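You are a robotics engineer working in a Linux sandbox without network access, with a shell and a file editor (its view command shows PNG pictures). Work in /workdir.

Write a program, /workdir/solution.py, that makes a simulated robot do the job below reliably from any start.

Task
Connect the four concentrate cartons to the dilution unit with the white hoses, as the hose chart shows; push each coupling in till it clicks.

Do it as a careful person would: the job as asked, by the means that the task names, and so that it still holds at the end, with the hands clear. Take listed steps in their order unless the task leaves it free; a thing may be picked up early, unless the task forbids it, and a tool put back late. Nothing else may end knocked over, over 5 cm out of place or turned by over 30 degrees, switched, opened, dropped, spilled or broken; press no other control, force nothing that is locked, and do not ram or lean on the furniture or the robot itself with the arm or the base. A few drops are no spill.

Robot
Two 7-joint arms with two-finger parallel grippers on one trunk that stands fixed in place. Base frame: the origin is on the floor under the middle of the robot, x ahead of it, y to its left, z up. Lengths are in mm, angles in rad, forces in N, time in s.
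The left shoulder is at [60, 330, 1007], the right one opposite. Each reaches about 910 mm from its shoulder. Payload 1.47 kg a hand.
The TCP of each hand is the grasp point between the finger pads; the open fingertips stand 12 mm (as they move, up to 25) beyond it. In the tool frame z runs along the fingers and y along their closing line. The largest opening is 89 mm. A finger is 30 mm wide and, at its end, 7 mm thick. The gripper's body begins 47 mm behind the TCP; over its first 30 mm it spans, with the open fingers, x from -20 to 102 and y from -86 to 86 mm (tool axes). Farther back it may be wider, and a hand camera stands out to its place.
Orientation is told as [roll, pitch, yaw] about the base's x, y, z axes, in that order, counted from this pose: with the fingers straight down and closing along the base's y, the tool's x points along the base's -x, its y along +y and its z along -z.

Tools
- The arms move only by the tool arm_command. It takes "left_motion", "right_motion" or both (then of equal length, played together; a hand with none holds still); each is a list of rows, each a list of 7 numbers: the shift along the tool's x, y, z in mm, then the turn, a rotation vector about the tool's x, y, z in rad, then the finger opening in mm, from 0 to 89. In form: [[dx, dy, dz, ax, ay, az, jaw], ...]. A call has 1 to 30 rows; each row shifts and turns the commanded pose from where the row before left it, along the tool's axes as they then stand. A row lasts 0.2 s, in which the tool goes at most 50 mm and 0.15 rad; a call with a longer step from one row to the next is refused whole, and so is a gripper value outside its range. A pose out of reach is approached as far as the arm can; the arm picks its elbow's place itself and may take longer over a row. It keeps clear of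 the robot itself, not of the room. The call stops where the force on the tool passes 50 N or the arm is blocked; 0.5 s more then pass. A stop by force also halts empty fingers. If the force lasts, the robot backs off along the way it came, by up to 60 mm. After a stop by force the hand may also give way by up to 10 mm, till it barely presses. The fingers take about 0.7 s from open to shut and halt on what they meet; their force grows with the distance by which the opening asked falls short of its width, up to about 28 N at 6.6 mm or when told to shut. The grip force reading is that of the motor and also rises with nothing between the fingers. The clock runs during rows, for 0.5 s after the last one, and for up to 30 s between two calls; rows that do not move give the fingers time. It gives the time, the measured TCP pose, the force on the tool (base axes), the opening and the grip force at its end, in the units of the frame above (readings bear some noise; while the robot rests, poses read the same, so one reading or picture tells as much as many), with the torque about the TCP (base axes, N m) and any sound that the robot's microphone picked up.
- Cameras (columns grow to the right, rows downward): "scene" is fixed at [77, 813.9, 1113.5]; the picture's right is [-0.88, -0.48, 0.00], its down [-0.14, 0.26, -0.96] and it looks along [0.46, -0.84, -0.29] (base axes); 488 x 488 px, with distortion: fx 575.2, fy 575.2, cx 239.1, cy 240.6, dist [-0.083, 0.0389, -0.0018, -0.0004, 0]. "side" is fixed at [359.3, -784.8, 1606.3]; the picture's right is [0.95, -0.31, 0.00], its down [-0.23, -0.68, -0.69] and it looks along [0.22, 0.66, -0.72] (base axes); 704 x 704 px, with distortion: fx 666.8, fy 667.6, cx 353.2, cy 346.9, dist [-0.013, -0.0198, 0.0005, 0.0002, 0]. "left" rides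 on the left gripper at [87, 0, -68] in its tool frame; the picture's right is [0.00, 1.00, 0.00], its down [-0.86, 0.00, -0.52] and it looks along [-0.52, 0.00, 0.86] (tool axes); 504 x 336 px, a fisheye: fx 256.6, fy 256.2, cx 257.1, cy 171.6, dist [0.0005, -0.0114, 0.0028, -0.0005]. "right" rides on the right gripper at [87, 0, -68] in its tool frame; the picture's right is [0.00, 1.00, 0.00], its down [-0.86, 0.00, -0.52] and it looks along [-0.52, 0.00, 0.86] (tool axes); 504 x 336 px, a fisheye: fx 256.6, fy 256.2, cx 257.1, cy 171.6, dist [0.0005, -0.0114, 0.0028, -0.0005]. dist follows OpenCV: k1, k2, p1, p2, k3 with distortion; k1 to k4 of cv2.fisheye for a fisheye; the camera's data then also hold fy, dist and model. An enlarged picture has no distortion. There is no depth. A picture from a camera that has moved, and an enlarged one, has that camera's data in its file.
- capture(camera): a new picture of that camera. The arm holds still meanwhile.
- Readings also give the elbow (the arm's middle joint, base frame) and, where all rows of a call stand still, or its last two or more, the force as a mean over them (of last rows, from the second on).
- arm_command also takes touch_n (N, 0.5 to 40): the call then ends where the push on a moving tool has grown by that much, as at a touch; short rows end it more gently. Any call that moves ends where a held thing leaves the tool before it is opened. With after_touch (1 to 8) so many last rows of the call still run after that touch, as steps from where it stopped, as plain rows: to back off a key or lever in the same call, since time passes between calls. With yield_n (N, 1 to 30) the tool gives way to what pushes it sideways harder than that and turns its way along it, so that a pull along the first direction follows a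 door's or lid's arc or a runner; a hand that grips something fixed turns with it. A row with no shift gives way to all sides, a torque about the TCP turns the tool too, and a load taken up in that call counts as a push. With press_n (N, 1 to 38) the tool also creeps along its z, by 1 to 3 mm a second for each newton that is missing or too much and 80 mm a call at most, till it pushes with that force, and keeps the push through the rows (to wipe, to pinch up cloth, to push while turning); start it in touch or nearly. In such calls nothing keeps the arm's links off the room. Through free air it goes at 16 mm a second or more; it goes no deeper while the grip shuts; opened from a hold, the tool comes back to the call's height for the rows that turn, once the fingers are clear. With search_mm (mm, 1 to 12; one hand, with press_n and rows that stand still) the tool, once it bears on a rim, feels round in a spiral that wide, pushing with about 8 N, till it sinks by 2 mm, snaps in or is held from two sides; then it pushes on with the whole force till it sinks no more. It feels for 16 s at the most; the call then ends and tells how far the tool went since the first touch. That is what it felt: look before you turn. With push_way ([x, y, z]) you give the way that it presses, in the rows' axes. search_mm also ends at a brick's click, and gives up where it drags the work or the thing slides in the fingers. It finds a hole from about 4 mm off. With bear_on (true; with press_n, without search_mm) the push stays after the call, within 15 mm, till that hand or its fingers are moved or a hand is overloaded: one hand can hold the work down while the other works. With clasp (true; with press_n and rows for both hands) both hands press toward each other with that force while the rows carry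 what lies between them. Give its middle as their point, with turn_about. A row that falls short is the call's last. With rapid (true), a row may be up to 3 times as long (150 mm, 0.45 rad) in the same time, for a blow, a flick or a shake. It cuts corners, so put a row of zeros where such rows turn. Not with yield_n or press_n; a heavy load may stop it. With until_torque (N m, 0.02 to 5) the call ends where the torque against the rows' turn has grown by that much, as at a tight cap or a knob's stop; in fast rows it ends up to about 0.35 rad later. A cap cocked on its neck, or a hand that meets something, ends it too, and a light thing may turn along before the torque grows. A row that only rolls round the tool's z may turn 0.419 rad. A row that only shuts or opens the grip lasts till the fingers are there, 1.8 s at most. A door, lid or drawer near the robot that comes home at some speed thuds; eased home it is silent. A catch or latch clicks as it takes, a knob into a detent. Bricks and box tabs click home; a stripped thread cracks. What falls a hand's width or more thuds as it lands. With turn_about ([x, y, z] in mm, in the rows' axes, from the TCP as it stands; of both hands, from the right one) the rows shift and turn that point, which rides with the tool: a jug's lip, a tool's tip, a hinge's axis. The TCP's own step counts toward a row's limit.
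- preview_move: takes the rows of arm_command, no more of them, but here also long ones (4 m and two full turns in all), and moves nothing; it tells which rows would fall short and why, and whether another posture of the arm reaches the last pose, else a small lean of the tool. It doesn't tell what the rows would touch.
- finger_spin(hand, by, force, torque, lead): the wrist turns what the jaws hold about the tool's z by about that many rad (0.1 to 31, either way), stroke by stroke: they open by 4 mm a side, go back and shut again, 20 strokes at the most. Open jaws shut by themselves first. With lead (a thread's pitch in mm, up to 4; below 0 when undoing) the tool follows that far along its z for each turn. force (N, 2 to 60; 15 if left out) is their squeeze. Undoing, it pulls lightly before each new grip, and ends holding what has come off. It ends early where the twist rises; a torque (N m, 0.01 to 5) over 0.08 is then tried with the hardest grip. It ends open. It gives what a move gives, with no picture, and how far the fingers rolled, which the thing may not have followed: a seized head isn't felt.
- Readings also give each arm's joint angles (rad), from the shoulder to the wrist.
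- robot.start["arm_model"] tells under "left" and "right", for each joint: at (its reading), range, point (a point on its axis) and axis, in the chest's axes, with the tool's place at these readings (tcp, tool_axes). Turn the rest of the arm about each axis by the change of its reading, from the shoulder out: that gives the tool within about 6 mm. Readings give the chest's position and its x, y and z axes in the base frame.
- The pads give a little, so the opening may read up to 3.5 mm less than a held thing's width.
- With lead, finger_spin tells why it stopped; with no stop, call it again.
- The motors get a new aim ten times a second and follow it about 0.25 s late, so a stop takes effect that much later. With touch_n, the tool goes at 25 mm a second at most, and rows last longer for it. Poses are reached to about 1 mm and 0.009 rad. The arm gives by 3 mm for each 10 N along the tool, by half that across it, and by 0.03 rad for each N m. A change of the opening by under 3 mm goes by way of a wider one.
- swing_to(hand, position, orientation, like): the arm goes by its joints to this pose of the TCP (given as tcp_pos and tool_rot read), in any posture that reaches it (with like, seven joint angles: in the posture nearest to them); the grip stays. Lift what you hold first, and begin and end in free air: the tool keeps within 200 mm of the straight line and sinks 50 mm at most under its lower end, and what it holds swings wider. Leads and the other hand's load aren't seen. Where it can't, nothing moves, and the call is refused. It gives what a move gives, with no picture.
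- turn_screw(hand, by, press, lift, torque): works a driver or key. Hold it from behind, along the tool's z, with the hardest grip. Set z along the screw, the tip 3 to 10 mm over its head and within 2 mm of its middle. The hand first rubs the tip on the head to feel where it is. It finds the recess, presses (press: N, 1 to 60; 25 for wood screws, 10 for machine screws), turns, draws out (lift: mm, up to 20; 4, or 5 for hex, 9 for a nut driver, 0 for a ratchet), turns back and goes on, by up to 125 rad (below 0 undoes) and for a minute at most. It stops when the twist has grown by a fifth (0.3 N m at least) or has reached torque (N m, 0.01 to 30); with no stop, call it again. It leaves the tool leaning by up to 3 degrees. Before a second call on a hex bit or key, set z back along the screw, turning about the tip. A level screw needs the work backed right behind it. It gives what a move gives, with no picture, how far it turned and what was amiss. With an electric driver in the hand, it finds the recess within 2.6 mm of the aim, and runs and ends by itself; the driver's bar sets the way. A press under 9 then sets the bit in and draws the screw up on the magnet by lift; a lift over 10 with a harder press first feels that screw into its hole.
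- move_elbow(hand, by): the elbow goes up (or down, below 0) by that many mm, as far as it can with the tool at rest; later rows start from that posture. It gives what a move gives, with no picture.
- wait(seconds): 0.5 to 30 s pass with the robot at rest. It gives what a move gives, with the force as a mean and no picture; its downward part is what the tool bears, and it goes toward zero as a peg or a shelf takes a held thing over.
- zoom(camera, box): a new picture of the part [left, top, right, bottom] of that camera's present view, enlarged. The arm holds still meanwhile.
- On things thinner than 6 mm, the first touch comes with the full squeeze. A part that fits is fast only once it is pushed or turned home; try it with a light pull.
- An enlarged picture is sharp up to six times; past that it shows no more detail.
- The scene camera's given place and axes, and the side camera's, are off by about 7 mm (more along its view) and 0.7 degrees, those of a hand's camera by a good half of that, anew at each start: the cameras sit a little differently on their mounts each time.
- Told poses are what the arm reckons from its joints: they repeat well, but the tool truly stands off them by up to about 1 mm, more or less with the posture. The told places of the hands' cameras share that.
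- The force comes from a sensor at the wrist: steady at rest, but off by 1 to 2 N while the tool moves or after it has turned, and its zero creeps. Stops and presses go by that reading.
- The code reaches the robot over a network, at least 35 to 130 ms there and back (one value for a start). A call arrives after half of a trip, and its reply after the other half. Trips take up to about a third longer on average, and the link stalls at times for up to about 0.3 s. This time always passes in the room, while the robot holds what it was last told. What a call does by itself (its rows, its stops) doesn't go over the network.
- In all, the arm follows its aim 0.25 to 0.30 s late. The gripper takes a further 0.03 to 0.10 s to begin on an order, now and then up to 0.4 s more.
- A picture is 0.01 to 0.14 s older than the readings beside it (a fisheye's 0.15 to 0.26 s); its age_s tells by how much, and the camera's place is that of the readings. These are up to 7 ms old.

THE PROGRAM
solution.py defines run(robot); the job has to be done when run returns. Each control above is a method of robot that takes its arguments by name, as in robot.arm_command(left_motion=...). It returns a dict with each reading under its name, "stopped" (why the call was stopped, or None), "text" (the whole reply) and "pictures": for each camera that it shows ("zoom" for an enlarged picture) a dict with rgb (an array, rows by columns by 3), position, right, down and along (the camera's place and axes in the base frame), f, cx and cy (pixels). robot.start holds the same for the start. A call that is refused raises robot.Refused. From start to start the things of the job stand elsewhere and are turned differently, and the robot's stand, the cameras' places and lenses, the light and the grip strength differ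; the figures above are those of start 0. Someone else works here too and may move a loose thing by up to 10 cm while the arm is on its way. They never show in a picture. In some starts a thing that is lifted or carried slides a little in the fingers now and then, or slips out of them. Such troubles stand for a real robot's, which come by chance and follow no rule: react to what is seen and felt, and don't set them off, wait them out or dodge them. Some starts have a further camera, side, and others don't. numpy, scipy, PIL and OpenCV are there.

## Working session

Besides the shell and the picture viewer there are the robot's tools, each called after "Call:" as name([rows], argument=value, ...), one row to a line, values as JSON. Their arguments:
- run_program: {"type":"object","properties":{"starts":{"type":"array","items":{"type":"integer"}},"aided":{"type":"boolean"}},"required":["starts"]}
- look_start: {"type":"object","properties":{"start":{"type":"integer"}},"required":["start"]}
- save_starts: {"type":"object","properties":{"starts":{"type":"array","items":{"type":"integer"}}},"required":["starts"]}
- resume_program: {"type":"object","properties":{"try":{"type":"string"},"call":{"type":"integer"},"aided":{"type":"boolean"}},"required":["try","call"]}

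Start 0 reads:
time_s: 0.0
left_tcp_pos: [377.9, 267.3, 1116.5]
left_tool_rot: [0.0, 0.0, -0.002]
left_wrist_force: [0.0, 0.0, 0.0]
left_torque: [0.0, 0.0, 0.0]
left_width: 88.7
left_gripper_force: 0.0
left_joint angles: [1.203, -0.707, -0.641, 2.059, -0.4, 1.674, -2.499]
left_elbow: [32.1, 489.0, 1257.1]
right_tcp_pos: [319.2, -23.1, 1138.4]
right_tool_rot: [0.0, 0.0, 0.002]
right_wrist_force: [0.0, 0.0, 0.0]
right_torque: [0.0, 0.0, 0.0]
right_width: 88.7
right_gripper_force: 0.1
right_joint angles: [0.771, -0.232, 0.084, 1.791, 0.019, 1.581, -2.292]
right_elbow: [44.8, -338.0, 1303.8]
chest position: [0.1, -0.1, 1007.0]
chest axes: [[1.0, -0.0004, 0.0], [0.0004, 1.0, 0.0], [0.0, 0.0, 1.0]]
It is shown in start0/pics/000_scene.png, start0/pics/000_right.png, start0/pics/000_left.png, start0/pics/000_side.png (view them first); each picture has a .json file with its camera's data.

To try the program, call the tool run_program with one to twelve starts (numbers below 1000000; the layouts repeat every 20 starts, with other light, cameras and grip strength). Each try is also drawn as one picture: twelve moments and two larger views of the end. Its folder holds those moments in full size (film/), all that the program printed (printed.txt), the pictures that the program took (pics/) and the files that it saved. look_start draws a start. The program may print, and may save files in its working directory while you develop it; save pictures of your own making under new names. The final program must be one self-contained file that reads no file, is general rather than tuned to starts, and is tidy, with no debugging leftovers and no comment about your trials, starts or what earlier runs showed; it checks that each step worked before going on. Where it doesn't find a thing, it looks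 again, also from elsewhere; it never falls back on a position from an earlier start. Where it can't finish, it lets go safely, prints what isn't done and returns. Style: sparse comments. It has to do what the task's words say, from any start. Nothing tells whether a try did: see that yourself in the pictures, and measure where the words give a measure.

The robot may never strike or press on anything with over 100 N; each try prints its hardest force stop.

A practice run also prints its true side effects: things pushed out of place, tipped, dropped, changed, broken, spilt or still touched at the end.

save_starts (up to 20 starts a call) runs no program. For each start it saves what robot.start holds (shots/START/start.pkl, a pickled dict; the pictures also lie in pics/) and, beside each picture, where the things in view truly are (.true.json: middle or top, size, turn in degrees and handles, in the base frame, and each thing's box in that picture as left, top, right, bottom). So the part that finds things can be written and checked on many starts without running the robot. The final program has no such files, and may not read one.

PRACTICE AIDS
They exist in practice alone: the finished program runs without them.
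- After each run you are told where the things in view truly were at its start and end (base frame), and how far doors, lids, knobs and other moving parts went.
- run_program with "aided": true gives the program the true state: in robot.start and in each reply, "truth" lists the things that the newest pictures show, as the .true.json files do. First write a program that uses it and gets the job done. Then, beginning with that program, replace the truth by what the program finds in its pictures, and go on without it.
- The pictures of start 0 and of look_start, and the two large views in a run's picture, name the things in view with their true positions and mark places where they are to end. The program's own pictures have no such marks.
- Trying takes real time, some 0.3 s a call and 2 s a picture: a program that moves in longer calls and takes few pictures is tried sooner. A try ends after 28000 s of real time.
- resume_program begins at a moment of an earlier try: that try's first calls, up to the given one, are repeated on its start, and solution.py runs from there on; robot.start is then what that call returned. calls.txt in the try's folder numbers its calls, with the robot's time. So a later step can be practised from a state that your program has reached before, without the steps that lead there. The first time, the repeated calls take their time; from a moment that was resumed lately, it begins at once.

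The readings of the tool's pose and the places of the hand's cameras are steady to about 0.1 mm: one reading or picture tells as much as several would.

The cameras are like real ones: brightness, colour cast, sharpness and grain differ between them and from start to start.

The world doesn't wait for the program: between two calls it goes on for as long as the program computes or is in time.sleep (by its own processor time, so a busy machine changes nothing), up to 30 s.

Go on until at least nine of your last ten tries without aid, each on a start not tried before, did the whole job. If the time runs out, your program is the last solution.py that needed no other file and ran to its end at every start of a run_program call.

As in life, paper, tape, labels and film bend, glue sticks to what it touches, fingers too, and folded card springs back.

```bash
cd /workdir; ls -laR . | head -50; cat start0/pics/*.json; nproc; free -g; python3 -c "import cv2,scipy,numpy;print(cv2.__version__,scipy.__version__,numpy.__version__)"; pip list 2>/dev/null
```

```text
.:
total 16
drwxr-xr-x  4 agent agent 4096 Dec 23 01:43 .
drwxr-xr-x 22 root  root  4096 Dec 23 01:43 ..
drwxr-xr-x  2 agent agent 4096 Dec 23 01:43 pics
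drwxr-xr-x  3 agent agent 4096 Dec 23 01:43 start0

./pics:
total 8
drwxr-xr-x 2 agent agent 4096 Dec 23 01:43 .
drwxr-xr-x 4 agent agent 4096 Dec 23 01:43 ..

./start0:
total 12
drwxr-xr-x 3 agent agent 4096 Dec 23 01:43 .
drwxr-xr-x 4 agent agent 4096 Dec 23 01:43 ..
drwxr-xr-x 2 agent agent 4096 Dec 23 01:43 pics

./start0/pics:
total 1704
drwxr-xr-x 2 agent agent   4096 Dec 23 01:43 .
drwxr-xr-x 3 agent agent   4096 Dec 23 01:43 ..
-rw-r--r-- 1 agent agent    272 Jan  1  1970 000_left.json
-rw-r--r-- 1 agent agent 263258 Jan  1  1970 000_left.png
-rw-r--r-- 1 agent agent    272 Jan  1  1970 000_right.json
-rw-r--r-- 1 agent agent 280885 Jan  1  1970 000_right.png
-rw-r--r-- 1 agent agent    275 Jan  1  1970 000_scene.json
-rw-r--r-- 1 agent agent 358665 Jan  1  1970 000_scene.png
-rw-r--r-- 1 agent agent    275 Jan  1  1970 000_side.json
-rw-r--r-- 1 agent agent 810209 Jan  1  1970 000_side.png
{"position": [291.3, 267.5, 1184.4], "right": [0.0012, 1.0, -0.0012], "down": [0.8564, -0.0004, 0.5163], "along": [0.5163, -0.0016, -0.8564], "f": 256.6, "cx": 257.1, "cy": 171.6, "fy": 256.2, "dist": [0.0005, -0.0114, 0.0028, -0.0005], "model": "fisheye", "age_s": 0.167}{"position": [232.3, -23.2, 1206.2], "right": [-0.0011, 1.0, -0.0011], "down": [0.8564, 0.0015, 0.5165], "along": [0.5165, -0.0005, -0.8564], "f": 256.6, "cx": 257.1, "cy": 171.6, "fy": 256.2, "dist": [0.0005, -0.0114, 0.0028, -0.0005], "model": "fisheye", "age_s": 0.201}{"position": [77.0, 813.9, 1113.5], "right": [-0.8778, -0.4791, 0.0], "down": [-0.1393, 0.2553, -0.9568], "along": [0.4583, -0.8398, -0.2908], "f": 575.2, "cx": 239.1, "cy": 240.6, "fy": 575.2, "dist": [-0.083, 0.0389, -0.0018, -0.0004, 0], "model": "radial", "age_s": 0.055}{"position": [359.3, -784.8, 1606.3], "right": [0.9493, -0.3145, 0.0],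 "down": [-0.2262, -0.6827, -0.6949], "along": [0.2185, 0.6596, -0.7192], "f": 666.8, "cx": 353.2, "cy": 346.9, "fy": 667.6, "dist": [-0.013, -0.0198, 0.0005, 0.0002, 0], "model": "radial", "age_s": 0.087}2
               total        used        free      shared  buff/cache   available
Mem:               3           0           3           0           0           3
Swap:              0           0           0
4.12.0 1.16.1 2.3.5
```

View /workdir/start0/pics/000_scene.png

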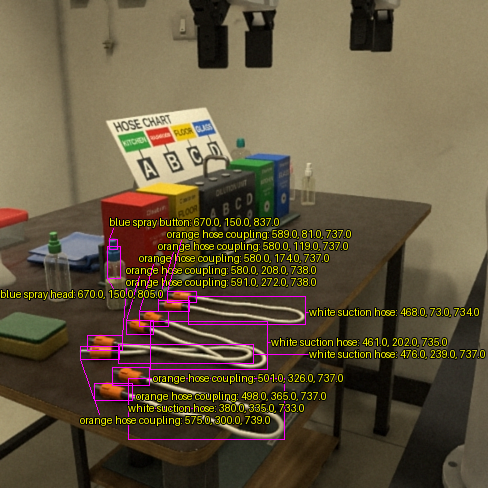

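View /workdir/start0/pics/000_right.png

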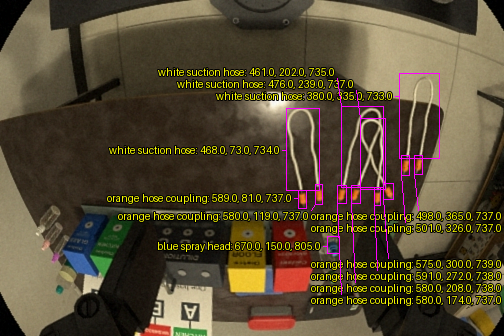

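View /workdir/start0/pics/000_left.png

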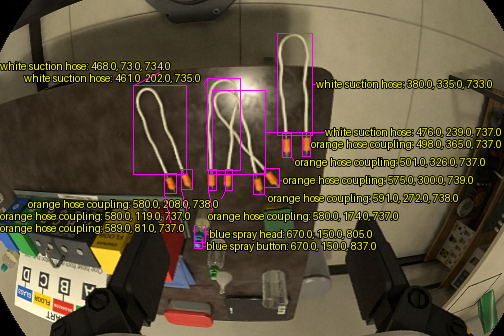

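View /workdir/start0/pics/000_side.png

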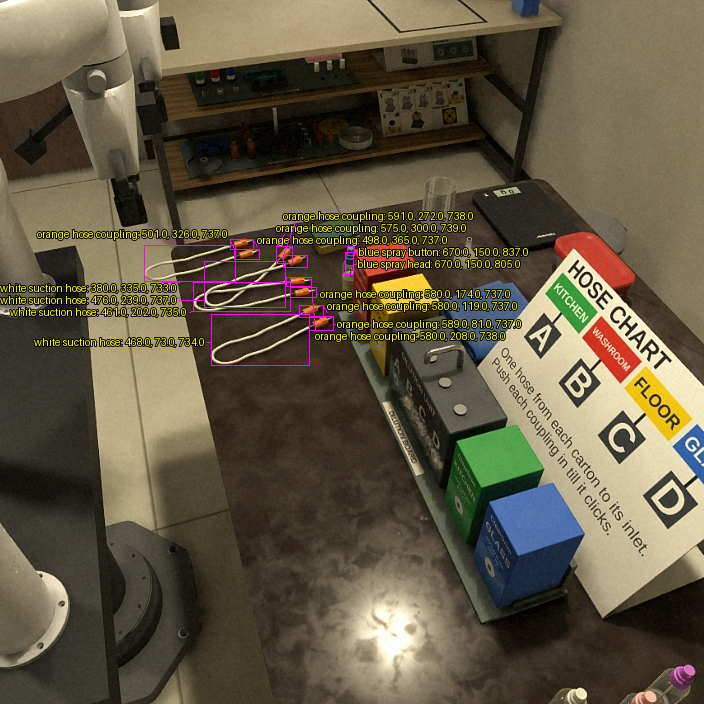

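Call:
save_starts(starts=[0,1,2,3,4,5,6,7,8,9,10,11,12,13,14,15,16,17,18,19])

```text
shots/0: start.pkl, pics/000_scene.true.json, pics/000_right.true.json, pics/000_left.true.json, pics/000_side.true.json
shots/1: start.pkl, pics/000_scene.true.json, pics/000_right.true.json, pics/000_left.true.json, pics/000_side.true.json
shots/2: start.pkl, pics/000_scene.true.json, pics/000_right.true.json, pics/000_left.true.json, pics/000_side.true.json
shots/3: start.pkl, pics/000_scene.true.json, pics/000_right.true.json, pics/000_left.true.json, pics/000_side.true.json
shots/4: start.pkl, pics/000_scene.true.json, pics/000_right.true.json, pics/000_left.true.json, pics/000_side.true.json
shots/5: start.pkl, pics/000_scene.true.json, pics/000_right.true.json, pics/000_left.true.json, pics/000_side.true.json
shots/6: start.pkl, pics/000_scene.true.json, pics/000_right.true.json, pics/000_left.true.json, pics/000_side.true.json
shots/7: start.pkl, pics/000_scene.true.json, pics/000_right.true.json, pics/000_left.true.json, pics/000_side.true.json
shots/8: start.pkl, pics/000_scene.true.json, pics/000_right.true.json, pics/000_left.true.json, pics/000_side.true.json
shots/9: start.pkl, pics/000_scene.true.json, pics/000_right.true.json, pics/000_left.true.json, pics/000_side.true.json
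shots/10: start.pkl, pics/000_scene.true.json, pics/000_right.true.json, pics/000_left.true.json, pics/000_side.true.json
shots/11: start.pkl, pics/000_scene.true.json, pics/000_right.true.json, pics/000_left.true.json, pics/000_side.true.json
shots/12: start.pkl, pics/000_scene.true.json, pics/000_right.true.json, pics/000_left.true.json, pics/000_side.true.json
shots/13: start.pkl, pics/000_scene.true.json, pics/000_right.true.json, pics/000_left.true.json, pics/000_side.true.json
shots/14: start.pkl, pics/000_scene.true.json, pics/000_right.true.json, pics/000_left.true.json, pics/000_side.true.json
shots/15: start.pkl, pics/000_scene.true.json, pics/000_right.true.json, pics/000_left.true.json, pics/000_side.true.json
shots/16: start.pkl, pics/000_scene.true.json, pics/000_right.true.json, pics/000_left.true.json, pics/000_side.true.json
shots/17: start.pkl, pics/000_scene.true.json, pics/000_right.true.json, pics/000_left.true.json, pics/000_side.true.json
shots/18: start.pkl, pics/000_scene.true.json, pics/000_right.true.json, pics/000_left.true.json, pics/000_side.true.json
shots/19: start.pkl, pics/000_scene.true.json, pics/000_right.true.json, pics/000_left.true.json, pics/000_side.true.json
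```

```bash
cd /workdir; ls shots/0/pics; python3 -c "
import json,pickle
for c in ['scene','left','right','side']:
    d=json.load(open(f'shots/0/pics/000_{c}.true.json'))
    print(c, type(d))
    for t in (d if isinstance(d,list) else d.items()): print('  ',t)
s=pickle.load(open('shots/0/start.pkl','rb'))
for k,v in s.items():
    if k!='pictures': print(k,v)
print({k:list(v.keys()) for k,v in s['pictures'].items()})
"
```

```text
000_left.json
000_left.png
000_left.true.json
000_right.json
000_right.png
000_right.true.json
000_scene.json
000_scene.png
000_scene.true.json
000_side.json
000_side.png
000_side.true.json
scene <class 'dict'>
   ('time_s', 0.0)
   ('things', [{'name': 'white suction hose', 'centre': [380.0, 335.0, 733.0], 'corners': [[302.0, 315.0, 732.0], [478.0, 324.0, 737.0], [474.0, 363.0, 737.0], [300.0, 349.0, 731.0]], 'top_z': 737.0, 'box': [128, 378, 284, 439]}, {'name': 'orange hose coupling', 'centre': [498.0, 365.0, 737.0], 'size': [15.0, 15.0, 51.0], 'yaw': -85.0, 'tilt': 90, 'foot_top_z': [730.0, 745.0], 'box': [94, 383, 132, 400]}, {'name': 'orange hose coupling', 'centre': [501.0, 326.0, 737.0], 'size': [15.0, 15.0, 51.0], 'yaw': -85.0, 'tilt': 90, 'foot_top_z': [730.0, 745.0], 'box': [112, 367, 149, 385]}, {'name': 'white suction hose', 'centre': [476.0, 239.0, 737.0], 'corners': [[403.0, 195.0, 735.0], [568.0, 267.0, 737.0], [557.0, 285.0, 736.0], [398.0, 223.0, 739.0]], 'top_z': 740.0, 'box': [118, 344, 253, 363]}, {'name': 'orange hose coupling', 'centre': [575.0, 300.0, 739.0], 'size': [15.0, 15.0, 51.0], 'yaw': 130.0, 'tilt': 97, 'foot_top_z': [727.0, 751.0], 'box': [80, 346, 119, 359]}, {'name': 'orange hose coupling', 'centre': [591.0, 272.0, 738.0], 'size': [15.0, 15.0, 51.0], 'yaw': 102.0, 'tilt': 91, 'foot_top_z': [729.0, 746.0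], 'box': [87, 335, 122, 350]}, {'name': 'white suction hose', 'centre': [461.0, 202.0, 735.0], 'corners': [[556.0, 175.0, 737.0], [557.0, 211.0, 739.0], [383.0, 228.0, 733.0], [378.0, 198.0, 733.0]], 'top_z': 740.0, 'box': [150, 321, 267, 369]}, {'name': 'orange hose coupling', 'centre': [580.0, 208.0, 738.0], 'size': [15.0, 15.0, 51.0], 'yaw': -97.0, 'tilt': 87, 'foot_top_z': [729.0, 747.0], 'box': [126, 320, 153, 334]}, {'name': 'orange hose coupling', 'centre': [580.0, 174.0, 737.0], 'size': [15.0, 15.0, 51.0], 'yaw': -93.0, 'tilt': 90, 'foot_top_z': [730.0, 745.0], 'box': [139, 311, 168, 326]}, {'name': 'white suction hose', 'centre': [468.0, 73.0, 734.0], 'corners': [[393.0, 42.0, 733.0], [566.0, 76.0, 737.0], [557.0, 114.0, 737.0], [382.0, 69.0, 733.0]], 'top_z': 737.0, 'box': [188, 296, 305, 324]}, {'name': 'orange hose coupling', 'centre': [580.0, 119.0, 737.0], 'size': [15.0, 15.0, 51.0], 'yaw': -77.0, 'tilt': 90, 'foot_top_z': [730.0, 745.0], 'box': [158, 300, 189, 311]}, {'name': 'orange hose coupling', 'centre': [589.0, 81.0, 737.0], 'size': [15.0, 15.0, 51.0], 'yaw': -77.0, 'tilt': 90, 'foot_top_z': [730.0, 745.0], 'box': [167, 291, 196, 302]}, {'name': 'blue spray button', 'centre': [670.0, 150.0, 837.0], 'handles': [[670.0, 150.0, 843.0]], 'moves': 'slides', 'axis': [0.0, 0.0, -1.0], 'now': -0.0, 'shut_open': [0.0, 5.0], 'box': [109, 239, 117, 249]}, {'name': 'blue spray head', 'centre': [670.0, 150.0, 805.0], 'size': [21.0, 21.0, 51.0], 'yaw': 0.0, 'tilt': 0, 'foot_top_z': [780.0, 831.0], 'box': [107, 246, 120, 278]}])
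left <class 'dict'>
   ('time_s', 0.0)
   ('things', [{'name': 'white suction hose', 'centre': [380.0, 335.0, 733.0], 'corners': [[302.0, 315.0, 732.0], [478.0, 324.0, 737.0], [474.0, 363.0, 737.0], [300.0, 349.0, 731.0]], 'top_z': 737.0, 'box': [277, 33, 312, 135]}, {'name': 'orange hose coupling', 'centre': [498.0, 365.0, 737.0], 'size': [15.0, 15.0, 51.0], 'yaw': -85.0, 'tilt': 90, 'foot_top_z': [730.0, 745.0], 'box': [302, 132, 310, 156]}, {'name': 'orange hose coupling', 'centre': [501.0, 326.0, 737.0], 'size': [15.0, 15.0, 51.0], 'yaw': -85.0, 'tilt': 90, 'foot_top_z': [730.0, 745.0], 'box': [282, 133, 291, 157]}, {'name': 'white suction hose', 'centre': [476.0, 239.0, 737.0], 'corners': [[403.0, 195.0, 735.0], [568.0, 267.0, 737.0], [557.0, 285.0, 736.0], [398.0, 223.0, 739.0]], 'top_z': 740.0, 'box': [212, 90, 265, 174]}, {'name': 'orange hose coupling', 'centre': [575.0, 300.0, 739.0], 'size': [15.0, 15.0, 51.0], 'yaw': 130.0, 'tilt': 97, 'foot_top_z': [727.0, 751.0], 'box': [264, 168, 279, 187]}, {'name': 'orange hose coupling', 'centre': [591.0, 272.0, 738.0], 'size': [15.0, 15.0, 51.0], 'yaw': 102.0, 'tilt': 91, 'foot_top_z': [729.0, 746.0], 'box': [253, 173, 264, 194]}, {'name': 'white suction hose', 'centre': [461.0, 202.0, 735.0], 'corners': [[556.0, 175.0, 737.0], [557.0, 211.0, 739.0], [383.0, 228.0, 733.0], [378.0, 198.0, 733.0]], 'top_z': 740.0, 'box': [207, 78, 240, 170]}, {'name': 'orange hose coupling', 'centre': [580.0, 208.0, 738.0], 'size': [15.0, 15.0, 51.0], 'yaw': -97.0, 'tilt': 87, 'foot_top_z': [729.0, 747.0], 'box': [225, 169, 232, 190]}, {'name': 'orange hose coupling', 'centre': [580.0, 174.0, 737.0], 'size': [15.0, 15.0, 51.0], 'yaw': -93.0, 'tilt': 90, 'foot_top_z': [730.0, 745.0], 'box': [208, 169, 216, 190]}, {'name': 'white suction hose',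 'centre': [468.0, 73.0, 734.0], 'corners': [[393.0, 42.0, 733.0], [566.0, 76.0, 737.0], [557.0, 114.0, 737.0], [382.0, 69.0, 733.0]], 'top_z': 737.0, 'box': [133, 85, 186, 174]}, {'name': 'orange hose coupling', 'centre': [580.0, 119.0, 737.0], 'size': [15.0, 15.0, 51.0], 'yaw': -77.0, 'tilt': 90, 'foot_top_z': [730.0, 745.0], 'box': [181, 169, 192, 189]}, {'name': 'orange hose coupling', 'centre': [589.0, 81.0, 737.0], 'size': [15.0, 15.0, 51.0], 'yaw': -77.0, 'tilt': 90, 'foot_top_z': [730.0, 745.0], 'box': [164, 173, 176, 193]}, {'name': 'blue spray button', 'centre': [670.0, 150.0, 837.0], 'handles': [[670.0, 150.0, 843.0]], 'moves': 'slides', 'axis': [0.0, 0.0, -1.0], 'now': -0.0, 'shut_open': [0.0, 5.0], 'box': [194, 239, 202, 248]}, {'name': 'blue spray head', 'centre': [670.0, 150.0, 805.0], 'size': [21.0, 21.0, 51.0], 'yaw': 0.0, 'tilt': 0, 'foot_top_z': [780.0, 831.0], 'box': [194, 225, 205, 242]}])
right <class 'dict'>
   ('time_s', 0.0)
   ('things', [{'name': 'white suction hose', 'centre': [380.0, 335.0, 733.0], 'corners': [[302.0, 315.0, 732.0], [478.0, 324.0, 737.0], [474.0, 363.0, 737.0], [300.0, 349.0, 731.0]], 'top_z': 737.0, 'box': [399, 73, 439, 158]}, {'name': 'orange hose coupling', 'centre': [498.0, 365.0, 737.0], 'size': [15.0, 15.0, 51.0], 'yaw': -85.0, 'tilt': 90, 'foot_top_z': [730.0, 745.0], 'box': [414, 155, 422, 174]}, {'name': 'orange hose coupling', 'centre': [501.0, 326.0, 737.0], 'size': [15.0, 15.0, 51.0], 'yaw': -85.0, 'tilt': 90, 'foot_top_z': [730.0, 745.0], 'box': [401, 155, 409, 175]}, {'name': 'white suction hose', 'centre': [476.0, 239.0, 737.0], 'corners': [[403.0, 195.0, 735.0], [568.0, 267.0, 737.0], [557.0, 285.0, 736.0], [398.0, 223.0, 739.0]], 'top_z': 740.0, 'box': [360, 118, 385, 189]}, {'name': 'orange hose coupling',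 'centre': [575.0, 300.0, 739.0], 'size': [15.0, 15.0, 51.0], 'yaw': 130.0, 'tilt': 97, 'foot_top_z': [727.0, 751.0], 'box': [383, 183, 393, 199]}, {'name': 'orange hose coupling', 'centre': [591.0, 272.0, 738.0], 'size': [15.0, 15.0, 51.0], 'yaw': 102.0, 'tilt': 91, 'foot_top_z': [729.0, 746.0], 'box': [374, 187, 380, 205]}, {'name': 'white suction hose', 'centre': [461.0, 202.0, 735.0], 'corners': [[556.0, 175.0, 737.0], [557.0, 211.0, 739.0], [383.0, 228.0, 733.0], [378.0, 198.0, 733.0]], 'top_z': 740.0, 'box': [341, 106, 383, 187]}, {'name': 'orange hose coupling', 'centre': [580.0, 208.0, 738.0], 'size': [15.0, 15.0, 51.0], 'yaw': -97.0, 'tilt': 87, 'foot_top_z': [729.0, 747.0], 'box': [351, 185, 360, 203]}, {'name': 'orange hose coupling', 'centre': [580.0, 174.0, 737.0], 'size': [15.0, 15.0, 51.0], 'yaw': -93.0, 'tilt': 90, 'foot_top_z': [730.0, 745.0], 'box': [337, 185, 346, 203]}, {'name': 'white suction hose', 'centre': [468.0, 73.0, 734.0], 'corners': [[393.0, 42.0, 733.0], [566.0, 76.0, 737.0], [557.0, 114.0, 737.0], [382.0, 69.0, 733.0]], 'top_z': 737.0, 'box': [286, 108, 319, 190]}, {'name': 'orange hose coupling', 'centre': [580.0, 119.0, 737.0], 'size': [15.0, 15.0, 51.0], 'yaw': -77.0, 'tilt': 90, 'foot_top_z': [730.0, 745.0], 'box': [315, 184, 322, 204]}, {'name': 'orange hose coupling', 'centre': [589.0, 81.0, 737.0], 'size': [15.0, 15.0, 51.0], 'yaw': -77.0, 'tilt': 90, 'foot_top_z': [730.0, 745.0], 'box': [298, 190, 306, 208]}, {'name': 'blue spray button', 'centre': [670.0, 150.0, 837.0], 'handles': [[670.0, 150.0, 843.0]], 'moves': 'slides', 'axis': [0.0, 0.0, -1.0], 'now': -0.0, 'shut_open': [0.0, 5.0]}, {'name': 'blue spray head', 'centre': [670.0, 150.0, 805.0], 'size': [21.0, 21.0, 51.0], 'yaw': 0.0, 'tilt': 0, 'foot_top_z': [780.0, 831.0], 'box':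 [327, 236, 339, 253]}])
side <class 'dict'>
   ('time_s', 0.0)
   ('things', [{'name': 'white suction hose', 'centre': [380.0, 335.0, 733.0], 'corners': [[302.0, 315.0, 732.0], [478.0, 324.0, 737.0], [474.0, 363.0, 737.0], [300.0, 349.0, 731.0]], 'top_z': 737.0, 'box': [144, 245, 235, 281]}, {'name': 'orange hose coupling', 'centre': [498.0, 365.0, 737.0], 'size': [15.0, 15.0, 51.0], 'yaw': -85.0, 'tilt': 90, 'foot_top_z': [730.0, 745.0], 'box': [230, 239, 253, 249]}, {'name': 'orange hose coupling', 'centre': [501.0, 326.0, 737.0], 'size': [15.0, 15.0, 51.0], 'yaw': -85.0, 'tilt': 90, 'foot_top_z': [730.0, 745.0], 'box': [234, 249, 259, 259]}, {'name': 'white suction hose', 'centre': [476.0, 239.0, 737.0], 'corners': [[403.0, 195.0, 735.0], [568.0, 267.0, 737.0], [557.0, 285.0, 736.0], [398.0, 223.0, 739.0]], 'top_z': 740.0, 'box': [204, 261, 285, 307]}, {'name': 'orange hose coupling', 'centre': [575.0, 300.0, 739.0], 'size': [15.0, 15.0, 51.0], 'yaw': 130.0, 'tilt': 97, 'foot_top_z': [727.0, 751.0], 'box': [276, 246, 292, 263]}, {'name': 'orange hose coupling', 'centre': [591.0, 272.0, 738.0], 'size': [15.0, 15.0, 51.0], 'yaw': 102.0, 'tilt': 91, 'foot_top_z': [729.0, 746.0], 'box': [283, 255, 307, 267]}, {'name': 'white suction hose', 'centre': [461.0, 202.0, 735.0], 'corners': [[556.0, 175.0, 737.0], [557.0, 211.0, 739.0], [383.0, 228.0, 733.0], [378.0, 198.0, 733.0]], 'top_z': 740.0, 'box': [193, 282, 290, 311]}, {'name': 'orange hose coupling', 'centre': [580.0, 208.0, 738.0], 'size': [15.0, 15.0, 51.0], 'yaw': -97.0, 'tilt': 87, 'foot_top_z': [729.0, 747.0], 'box': [286, 277, 311, 286]}, {'name': 'orange hose coupling', 'centre': [580.0, 174.0, 737.0], 'size': [15.0, 15.0, 51.0], 'yaw': -93.0, 'tilt': 90, 'foot_top_z': [730.0, 745.0], 'box': [290, 287, 316, 297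]}, {'name': 'white suction hose', 'centre': [468.0, 73.0, 734.0], 'corners': [[393.0, 42.0, 733.0], [566.0, 76.0, 737.0], [557.0, 114.0, 737.0], [382.0, 69.0, 733.0]], 'top_z': 737.0, 'box': [211, 314, 309, 365]}, {'name': 'orange hose coupling', 'centre': [580.0, 119.0, 737.0], 'size': [15.0, 15.0, 51.0], 'yaw': -77.0, 'tilt': 90, 'foot_top_z': [730.0, 745.0], 'box': [299, 305, 323, 317]}, {'name': 'orange hose coupling', 'centre': [589.0, 81.0, 737.0], 'size': [15.0, 15.0, 51.0], 'yaw': -77.0, 'tilt': 90, 'foot_top_z': [730.0, 745.0], 'box': [309, 316, 333, 330]}, {'name': 'blue spray button', 'centre': [670.0, 150.0, 837.0], 'handles': [[670.0, 150.0, 843.0]], 'moves': 'slides', 'axis': [0.0, 0.0, -1.0], 'now': -0.0, 'shut_open': [0.0, 5.0], 'box': [347, 246, 354, 255]}, {'name': 'blue spray head', 'centre': [670.0, 150.0, 805.0], 'size': [21.0, 21.0, 51.0], 'yaw': 0.0, 'tilt': 0, 'foot_top_z': [780.0, 831.0], 'box': [345, 252, 353, 274]}])
stopped None
text time_s: 0.0
left_tcp_pos: [377.9, 267.3, 1116.5]
left_tool_rot: [0.0, 0.0, -0.002]
left_wrist_force: [0.0, 0.0, 0.0]
left_torque: [0.0, 0.0, 0.0]
left_width: 88.7
left_gripper_force: 0.0
left_joint angles: [1.203, -0.707, -0.641, 2.059, -0.4, 1.674, -2.499]
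left_elbow: [32.1, 489.0, 1257.1]
right_tcp_pos: [319.2, -23.1, 1138.4]
right_tool_rot: [0.0, 0.0, 0.002]
right_wrist_force: [0.0, 0.0, 0.0]
right_torque: [0.0, 0.0, 0.0]
right_width: 88.7
right_gripper_force: 0.1
right_joint angles: [0.771, -0.232, 0.084, 1.791, 0.019, 1.581, -2.292]
right_elbow: [44.8, -338.0, 1303.8]
chest position: [0.1, -0.1, 1007.0]
chest axes: [[1.0, -0.0004, 0.0], [0.0004, 1.0, 0.0], [0.0, 0.0, 1.0]]
time_s 0.0
left_tcp_pos [377.9, 267.3, 1116.5]
left_tool_rot [0.0, 0.0, -0.002]
left_wrist_force [0.0, 0.0, 0.0]
left_torque [0.0, 0.0, 0.0]
left_width 88.7
left_gripper_force 0.0
left_joint angles [1.203, -0.707, -0.641, 2.059, -0.4, 1.674, -2.499]
left_elbow [32.1, 489.0, 1257.1]
right_tcp_pos [319.2, -23.1, 1138.4]
right_tool_rot [0.0, 0.0, 0.002]
right_wrist_force [0.0, 0.0, 0.0]
right_torque [0.0, 0.0, 0.0]
right_width 88.7
right_gripper_force 0.1
right_joint angles [0.771, -0.232, 0.084, 1.791, 0.019, 1.581, -2.292]
right_elbow [44.8, -338.0, 1303.8]
chest position [0.1, -0.1, 1007.0]
chest axes [[1.0, -0.0004, 0.0], [0.0004, 1.0, 0.0], [0.0, 0.0, 1.0]]
arm_model {'left': {'at': [1.20201, -0.70703, -0.63984, 2.05949, -0.40038, 1.67395, -2.49879], 'range': [[-3.05433, 3.05433], [-2.02458, 2.05949], [-3.05433, 3.05433], [-0.05236, 3.15905], [-3.05433, 3.05433], [-1.65806, 3.10669], [-3.05433, 3.05433]], 'point': [[60.0, 330.0, 0.0], [60.0, 330.0, 0.0], [-8.6, 507.5, 222.8], [32.2, 488.9, 250.1], [317.0, 313.1, 356.4], [317.0, 313.1, 356.4], [377.8, 267.5, 259.4]], 'axis': [[0.0, 0.0, -1.0], [0.9328, 0.3604, 0.0], [0.2341, -0.6059, -0.7603], [0.5846, 0.7126, -0.3878], [-0.7958, 0.5968, -0.1031], [0.6, 0.8, -0.0001], [0.0, 0.0001, 1.0]], 'slides': [False, False, False, False, False, False, False], 'tcp': [377.8, 267.5, 109.6], 'tool_axes': [[-1.0,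 0.0008, 0.0], [0.0008, 1.0, -0.0001], [0.0, -0.0001, -1.0]]}, 'right': {'at': [0.77074, -0.23178, 0.0836, 1.79106, 0.01868, 1.58162, -2.29092], 'range': [[-3.05433, 3.05433], [-2.02458, 2.05949], [-3.05433, 3.05433], [-0.05236, 3.15905], [-3.05433, 3.05433], [-1.65806, 3.10669], [-3.05433, 3.05433]], 'point': [[60.0, -330.0, 0.0], [60.0, -330.0, 0.0], [11.7, -376.9, 285.2], [45.2, -338.3, 297.2], [269.0, -80.1, 378.3], [269.0, -80.1, 378.3], [319.0, -22.9, 281.3]], 'axis': [[0.0, 0.0, 1.0], [-0.6966, 0.7174, 0.0], [-0.1648, -0.16, 0.9733], [-0.7525, 0.6583, -0.0192], [0.6582, 0.7527, 0.0107], [-0.7528, 0.6583, -0.0005], [0.0003, -0.0004, -1.0]], 'slides': [False, False, False, False, False, False, False], 'tcp': [319.1, -23.0, 131.5], 'tool_axes': [[-1.0, -0.0016, -0.0003], [-0.0016, 1.0, -0.0004], [0.0003, -0.0004, -1.0]]}}
{'scene': ['position', 'right', 'down', 'along', 'f', 'cx', 'cy', 'fy', 'dist', 'model', 'age_s', 'rgb'], 'right': ['position', 'right', 'down', 'along', 'f', 'cx', 'cy', 'fy', 'dist', 'model', 'age_s', 'rgb'], 'left': ['position', 'right', 'down', 'along', 'f', 'cx', 'cy', 'fy', 'dist', 'model', 'age_s', 'rgb'], 'side': ['position', 'right', 'down', 'along', 'f', 'cx', 'cy', 'fy', 'dist', 'model', 'age_s', 'rgb']}
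```

```bash
cd /workdir; mkdir -p v; cat > mont.py <<'E'
import pickle,numpy as np,cv2,json
from PIL import Image
S=[pickle.load(open(f'shots/{i}/start.pkl','rb')) for i in range(20)]
for c in ['scene','side','left','right']:
    for k in range(0,20,6 if c in('side','scene') else 10):
        n=6 if c in('side','scene') else 10
        ims=[]
        for i in range(k,min(20,k+n)):
            im=S[i]['pictures'][c]['rgb'].copy()
            if c in('side','scene'): im=cv2.resize(im,(660,660),interpolation=cv2.INTER_CUBIC)
            cv2.putText(im,str(i),(5,25),0,0.9,(255,255,0),2); ims.append(im)
        while len(ims)%3: ims.append(ims[0]*0)
        Image.fromarray(np.vstack([np.hstack(ims[j:j+3]) for j in range(0,len(ims),3)])).save(f'v/{c}_{k}.png')
names=set()
for i in range(20):
    s=S[i]
    print(i,s['left_tcp_pos'],s['right_tcp_pos'],s['chest position'],{c:(p['position'],p['rgb'].shape[:2],p['f']) for c,p in s['pictures'].items() if c in('scene','side')}, s['pictures']['left']['rgb'].shape, s['pictures']['left']['f'])
    for c in s['pictures']:
        for t in json.load(open(f'shots/{i}/pics/000_{c}.true.json'))['things']: names.add(t['name'])
print(names)
E
python3 mont.py
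```

```text
0 [377.9, 267.3, 1116.5] [319.2, -23.1, 1138.4] [0.1, -0.1, 1007.0] {'scene': (array([  77. ,  813.9, 1113.5]), (488, 488), 575.2), 'side': (array([ 359.3, -784.8, 1606.3]), (704, 704), 666.8)} (336, 504, 3) 256.6
1 [394.2, 242.6, 1145.6] [442.5, -134.1, 1060.7] [0.1, -0.0, 1006.9] {'scene': (array([  10.3, 1103.2, 1329.8]), (488, 488), 603.2), 'side': (array([ 313.4, -241.6, 1910.2]), (704, 704), 542.7)} (336, 504, 3) 256.6
2 [357.4, 293.6, 1118.1] [452.6, -97.4, 1047.0] [0.0, -0.2, 1006.9] {'scene': (array([-131.3, 1470.8, 1536.2]), (488, 488), 603.2), 'side': (array([ 118. , -785.7, 1574.4]), (704, 704), 716.5)} (336, 504, 3) 256.6
3 [430.6, 351.0, 1070.8] [461.1, -39.8, 1106.6] [0.0, 0.2, 1007.0] {'scene': (array([-155.1,  606.8, 1344.8]), (488, 488), 506.2), 'side': (array([ 287.8, -109. , 1919.1]), (704, 704), 564.8)} (336, 504, 3) 256.6
4 [444.6, 461.5, 1062.1] [390.3, -17.0, 1138.8] [0.0, -0.2, 1007.0] {'scene': (array([-167.5,  706.4, 1187. ]), (488, 488), 600.1), 'side': (array([ 157. , -752.6, 1492. ]), (704, 704), 712.9)} (336, 504, 3) 256.6
5 [459.1, 260.3, 1060.8] [363.4, -146.0, 1098.0] [0.1, -0.1, 1007.0] {'scene': (array([ 506.9,  814.8, 1088.4]), (488, 488), 464.2), 'side': (array([ 330.5, -396.9, 1852.4]), (704, 704), 528.2)} (336, 504, 3) 256.6
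6 [440.4, 341.5, 1049.2] [443.7, -131.8, 1046.7] [0.1, 0.1, 1007.1] {'scene': (array([  18.7,  787.7, 1151.3]), (488, 488), 555.0), 'side': (array([  56.6, -348.7, 2213.3]), (704, 704), 734.5)} (336, 504, 3) 256.6
7 [355.5, 164.7, 1112.6] [378.1, -102.4, 1110.2] [-0.0, 0.0, 1007.1] {'scene': (array([ 261.6,  777.7, 1132.7]), (488, 488), 514.7), 'side': (array([ 374. , -521.2, 1877.1]), (704, 704), 630.9)} (336, 504, 3) 256.6
8 [400.4, 231.8, 1071.1] [389.3, -43.8, 1092.7] [-0.1, -0.0, 1006.9] {'scene': (array([-400.6, 1355.4, 1327.9]), (488, 488), 603.2), 'side': (array([ 263.4, -135.9, 1910.5]), (704, 704), 583.2)} (336, 504, 3) 256.6
9 [446.6, 400.7, 1076.6] [462.4, 15.2, 1061.2] [-0.1, -0.0, 1007.1] {'scene': (array([-138.1,  627.7, 1341.8]), (488, 488), 603.2), 'side': (array([ 321.6,  -37.2, 1921.8]), (704, 704), 578.4)} (336, 504, 3) 256.6
10 [358.0, 293.3, 1092.1] [388.7, -48.9, 1070.6] [-0.0, 0.0, 1007.2] {'scene': (array([ 293.9,  850.5, 1100.1]), (488, 488), 538.4), 'side': (array([ 219.3, -151.9, 1930. ]), (704, 704), 579.4)} (336, 504, 3) 256.6
11 [413.9, 207.2, 1066.6] [373.4, -118.6, 1080.5] [-0.0, 0.0, 1007.1] {'scene': (array([ 135.9,  732.7, 1201.9]), (488, 488), 548.3), 'side': (array([ 195.4, -862.9, 1611.9]), (704, 704), 803.9)} (336, 504, 3) 256.6
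12 [328.6, 213.1, 1133.2] [386.8, -62.6, 1127.9] [-0.1, -0.1, 1007.1] {'scene': (array([ 126.1,  754.6, 1341.3]), (488, 488), 473.2), 'side': (array([ 244.8,  -19. , 1890. ]), (704, 704), 652.1)} (336, 504, 3) 256.6
13 [375.5, 270.5, 1121.4] [386.9, -56.0, 1112.3] [0.2, 0.1, 1007.0] {'scene': (array([ -49.3,  639.2, 1216.1]), (488, 488), 575.4), 'side': (array([ 265.1,  137.7, 1878.9]), (704, 704), 631.9)} (336, 504, 3) 256.6
14 [414.7, 204.7, 1053.0] [361.2, -150.3, 1088.7] [0.1, 0.2, 1007.0] {'scene': (array([ -40.3, -882.2, 1265.1]), (488, 488), 372.1), 'side': (array([ 330.4, -224.3, 1906.8]), (704, 704), 546.1)} (336, 504, 3) 256.6
15 [406.4, 283.9, 1120.1] [376.5, -107.3, 1087.0] [-0.0, -0.1, 1007.0] {'scene': (array([ 278.2,  823.1, 1225. ]), (488, 488), 522.4), 'side': (array([ -10. , -407.5, 2197. ]), (704, 704), 700.9)} (336, 504, 3) 256.6
16 [352.9, 170.1, 1112.5] [360.6, -152.4, 1084.2] [-0.0, -0.0, 1007.1] {'scene': (array([ -19.8,  592.1, 1228. ]), (488, 488), 603.2), 'side': (array([ 316.5, -256.2, 1899.8]), (704, 704), 538.0)} (336, 504, 3) 256.6
17 [434.6, 158.5, 1071.3] [356.0, -163.6, 1104.2] [0.1, -0.0, 1007.1] {'scene': (array([  90.6,  648.8, 1274.8]), (488, 488), 599.3), 'side': (array([ 180.7,   47.2, 1859.9]), (704, 704), 629.0)} (336, 504, 3) 256.6
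18 [413.0, 209.7, 1045.2] [380.0, -95.0, 1145.1] [-0.2, 0.1, 1007.0] {'scene': (array([ 287.8, 1115.8, 1301.7]), (488, 488), 603.2), 'side': (array([ 110.3, -127. , 2240.4]), (704, 704), 914.2)} (336, 504, 3) 256.6
19 [351.5, 172.4, 1112.9] [367.1, -136.4, 1135.9] [0.1, 0.2, 1007.0] {'scene': (array([ -88. , -908.6, 1286.6]), (488, 488), 414.3), 'side': (array([ 518.6,   17.6, 1939.8]), (704, 704), 693.5)} (336, 504, 3) 256.6
{'dilution unit', 'white suction hose', 'blue-topped spray bottle', 'blue spray head', 'red concentrate carton', 'sponge', 'orange hose coupling', 'blue spray button', 'yellow concentrate carton'}
```

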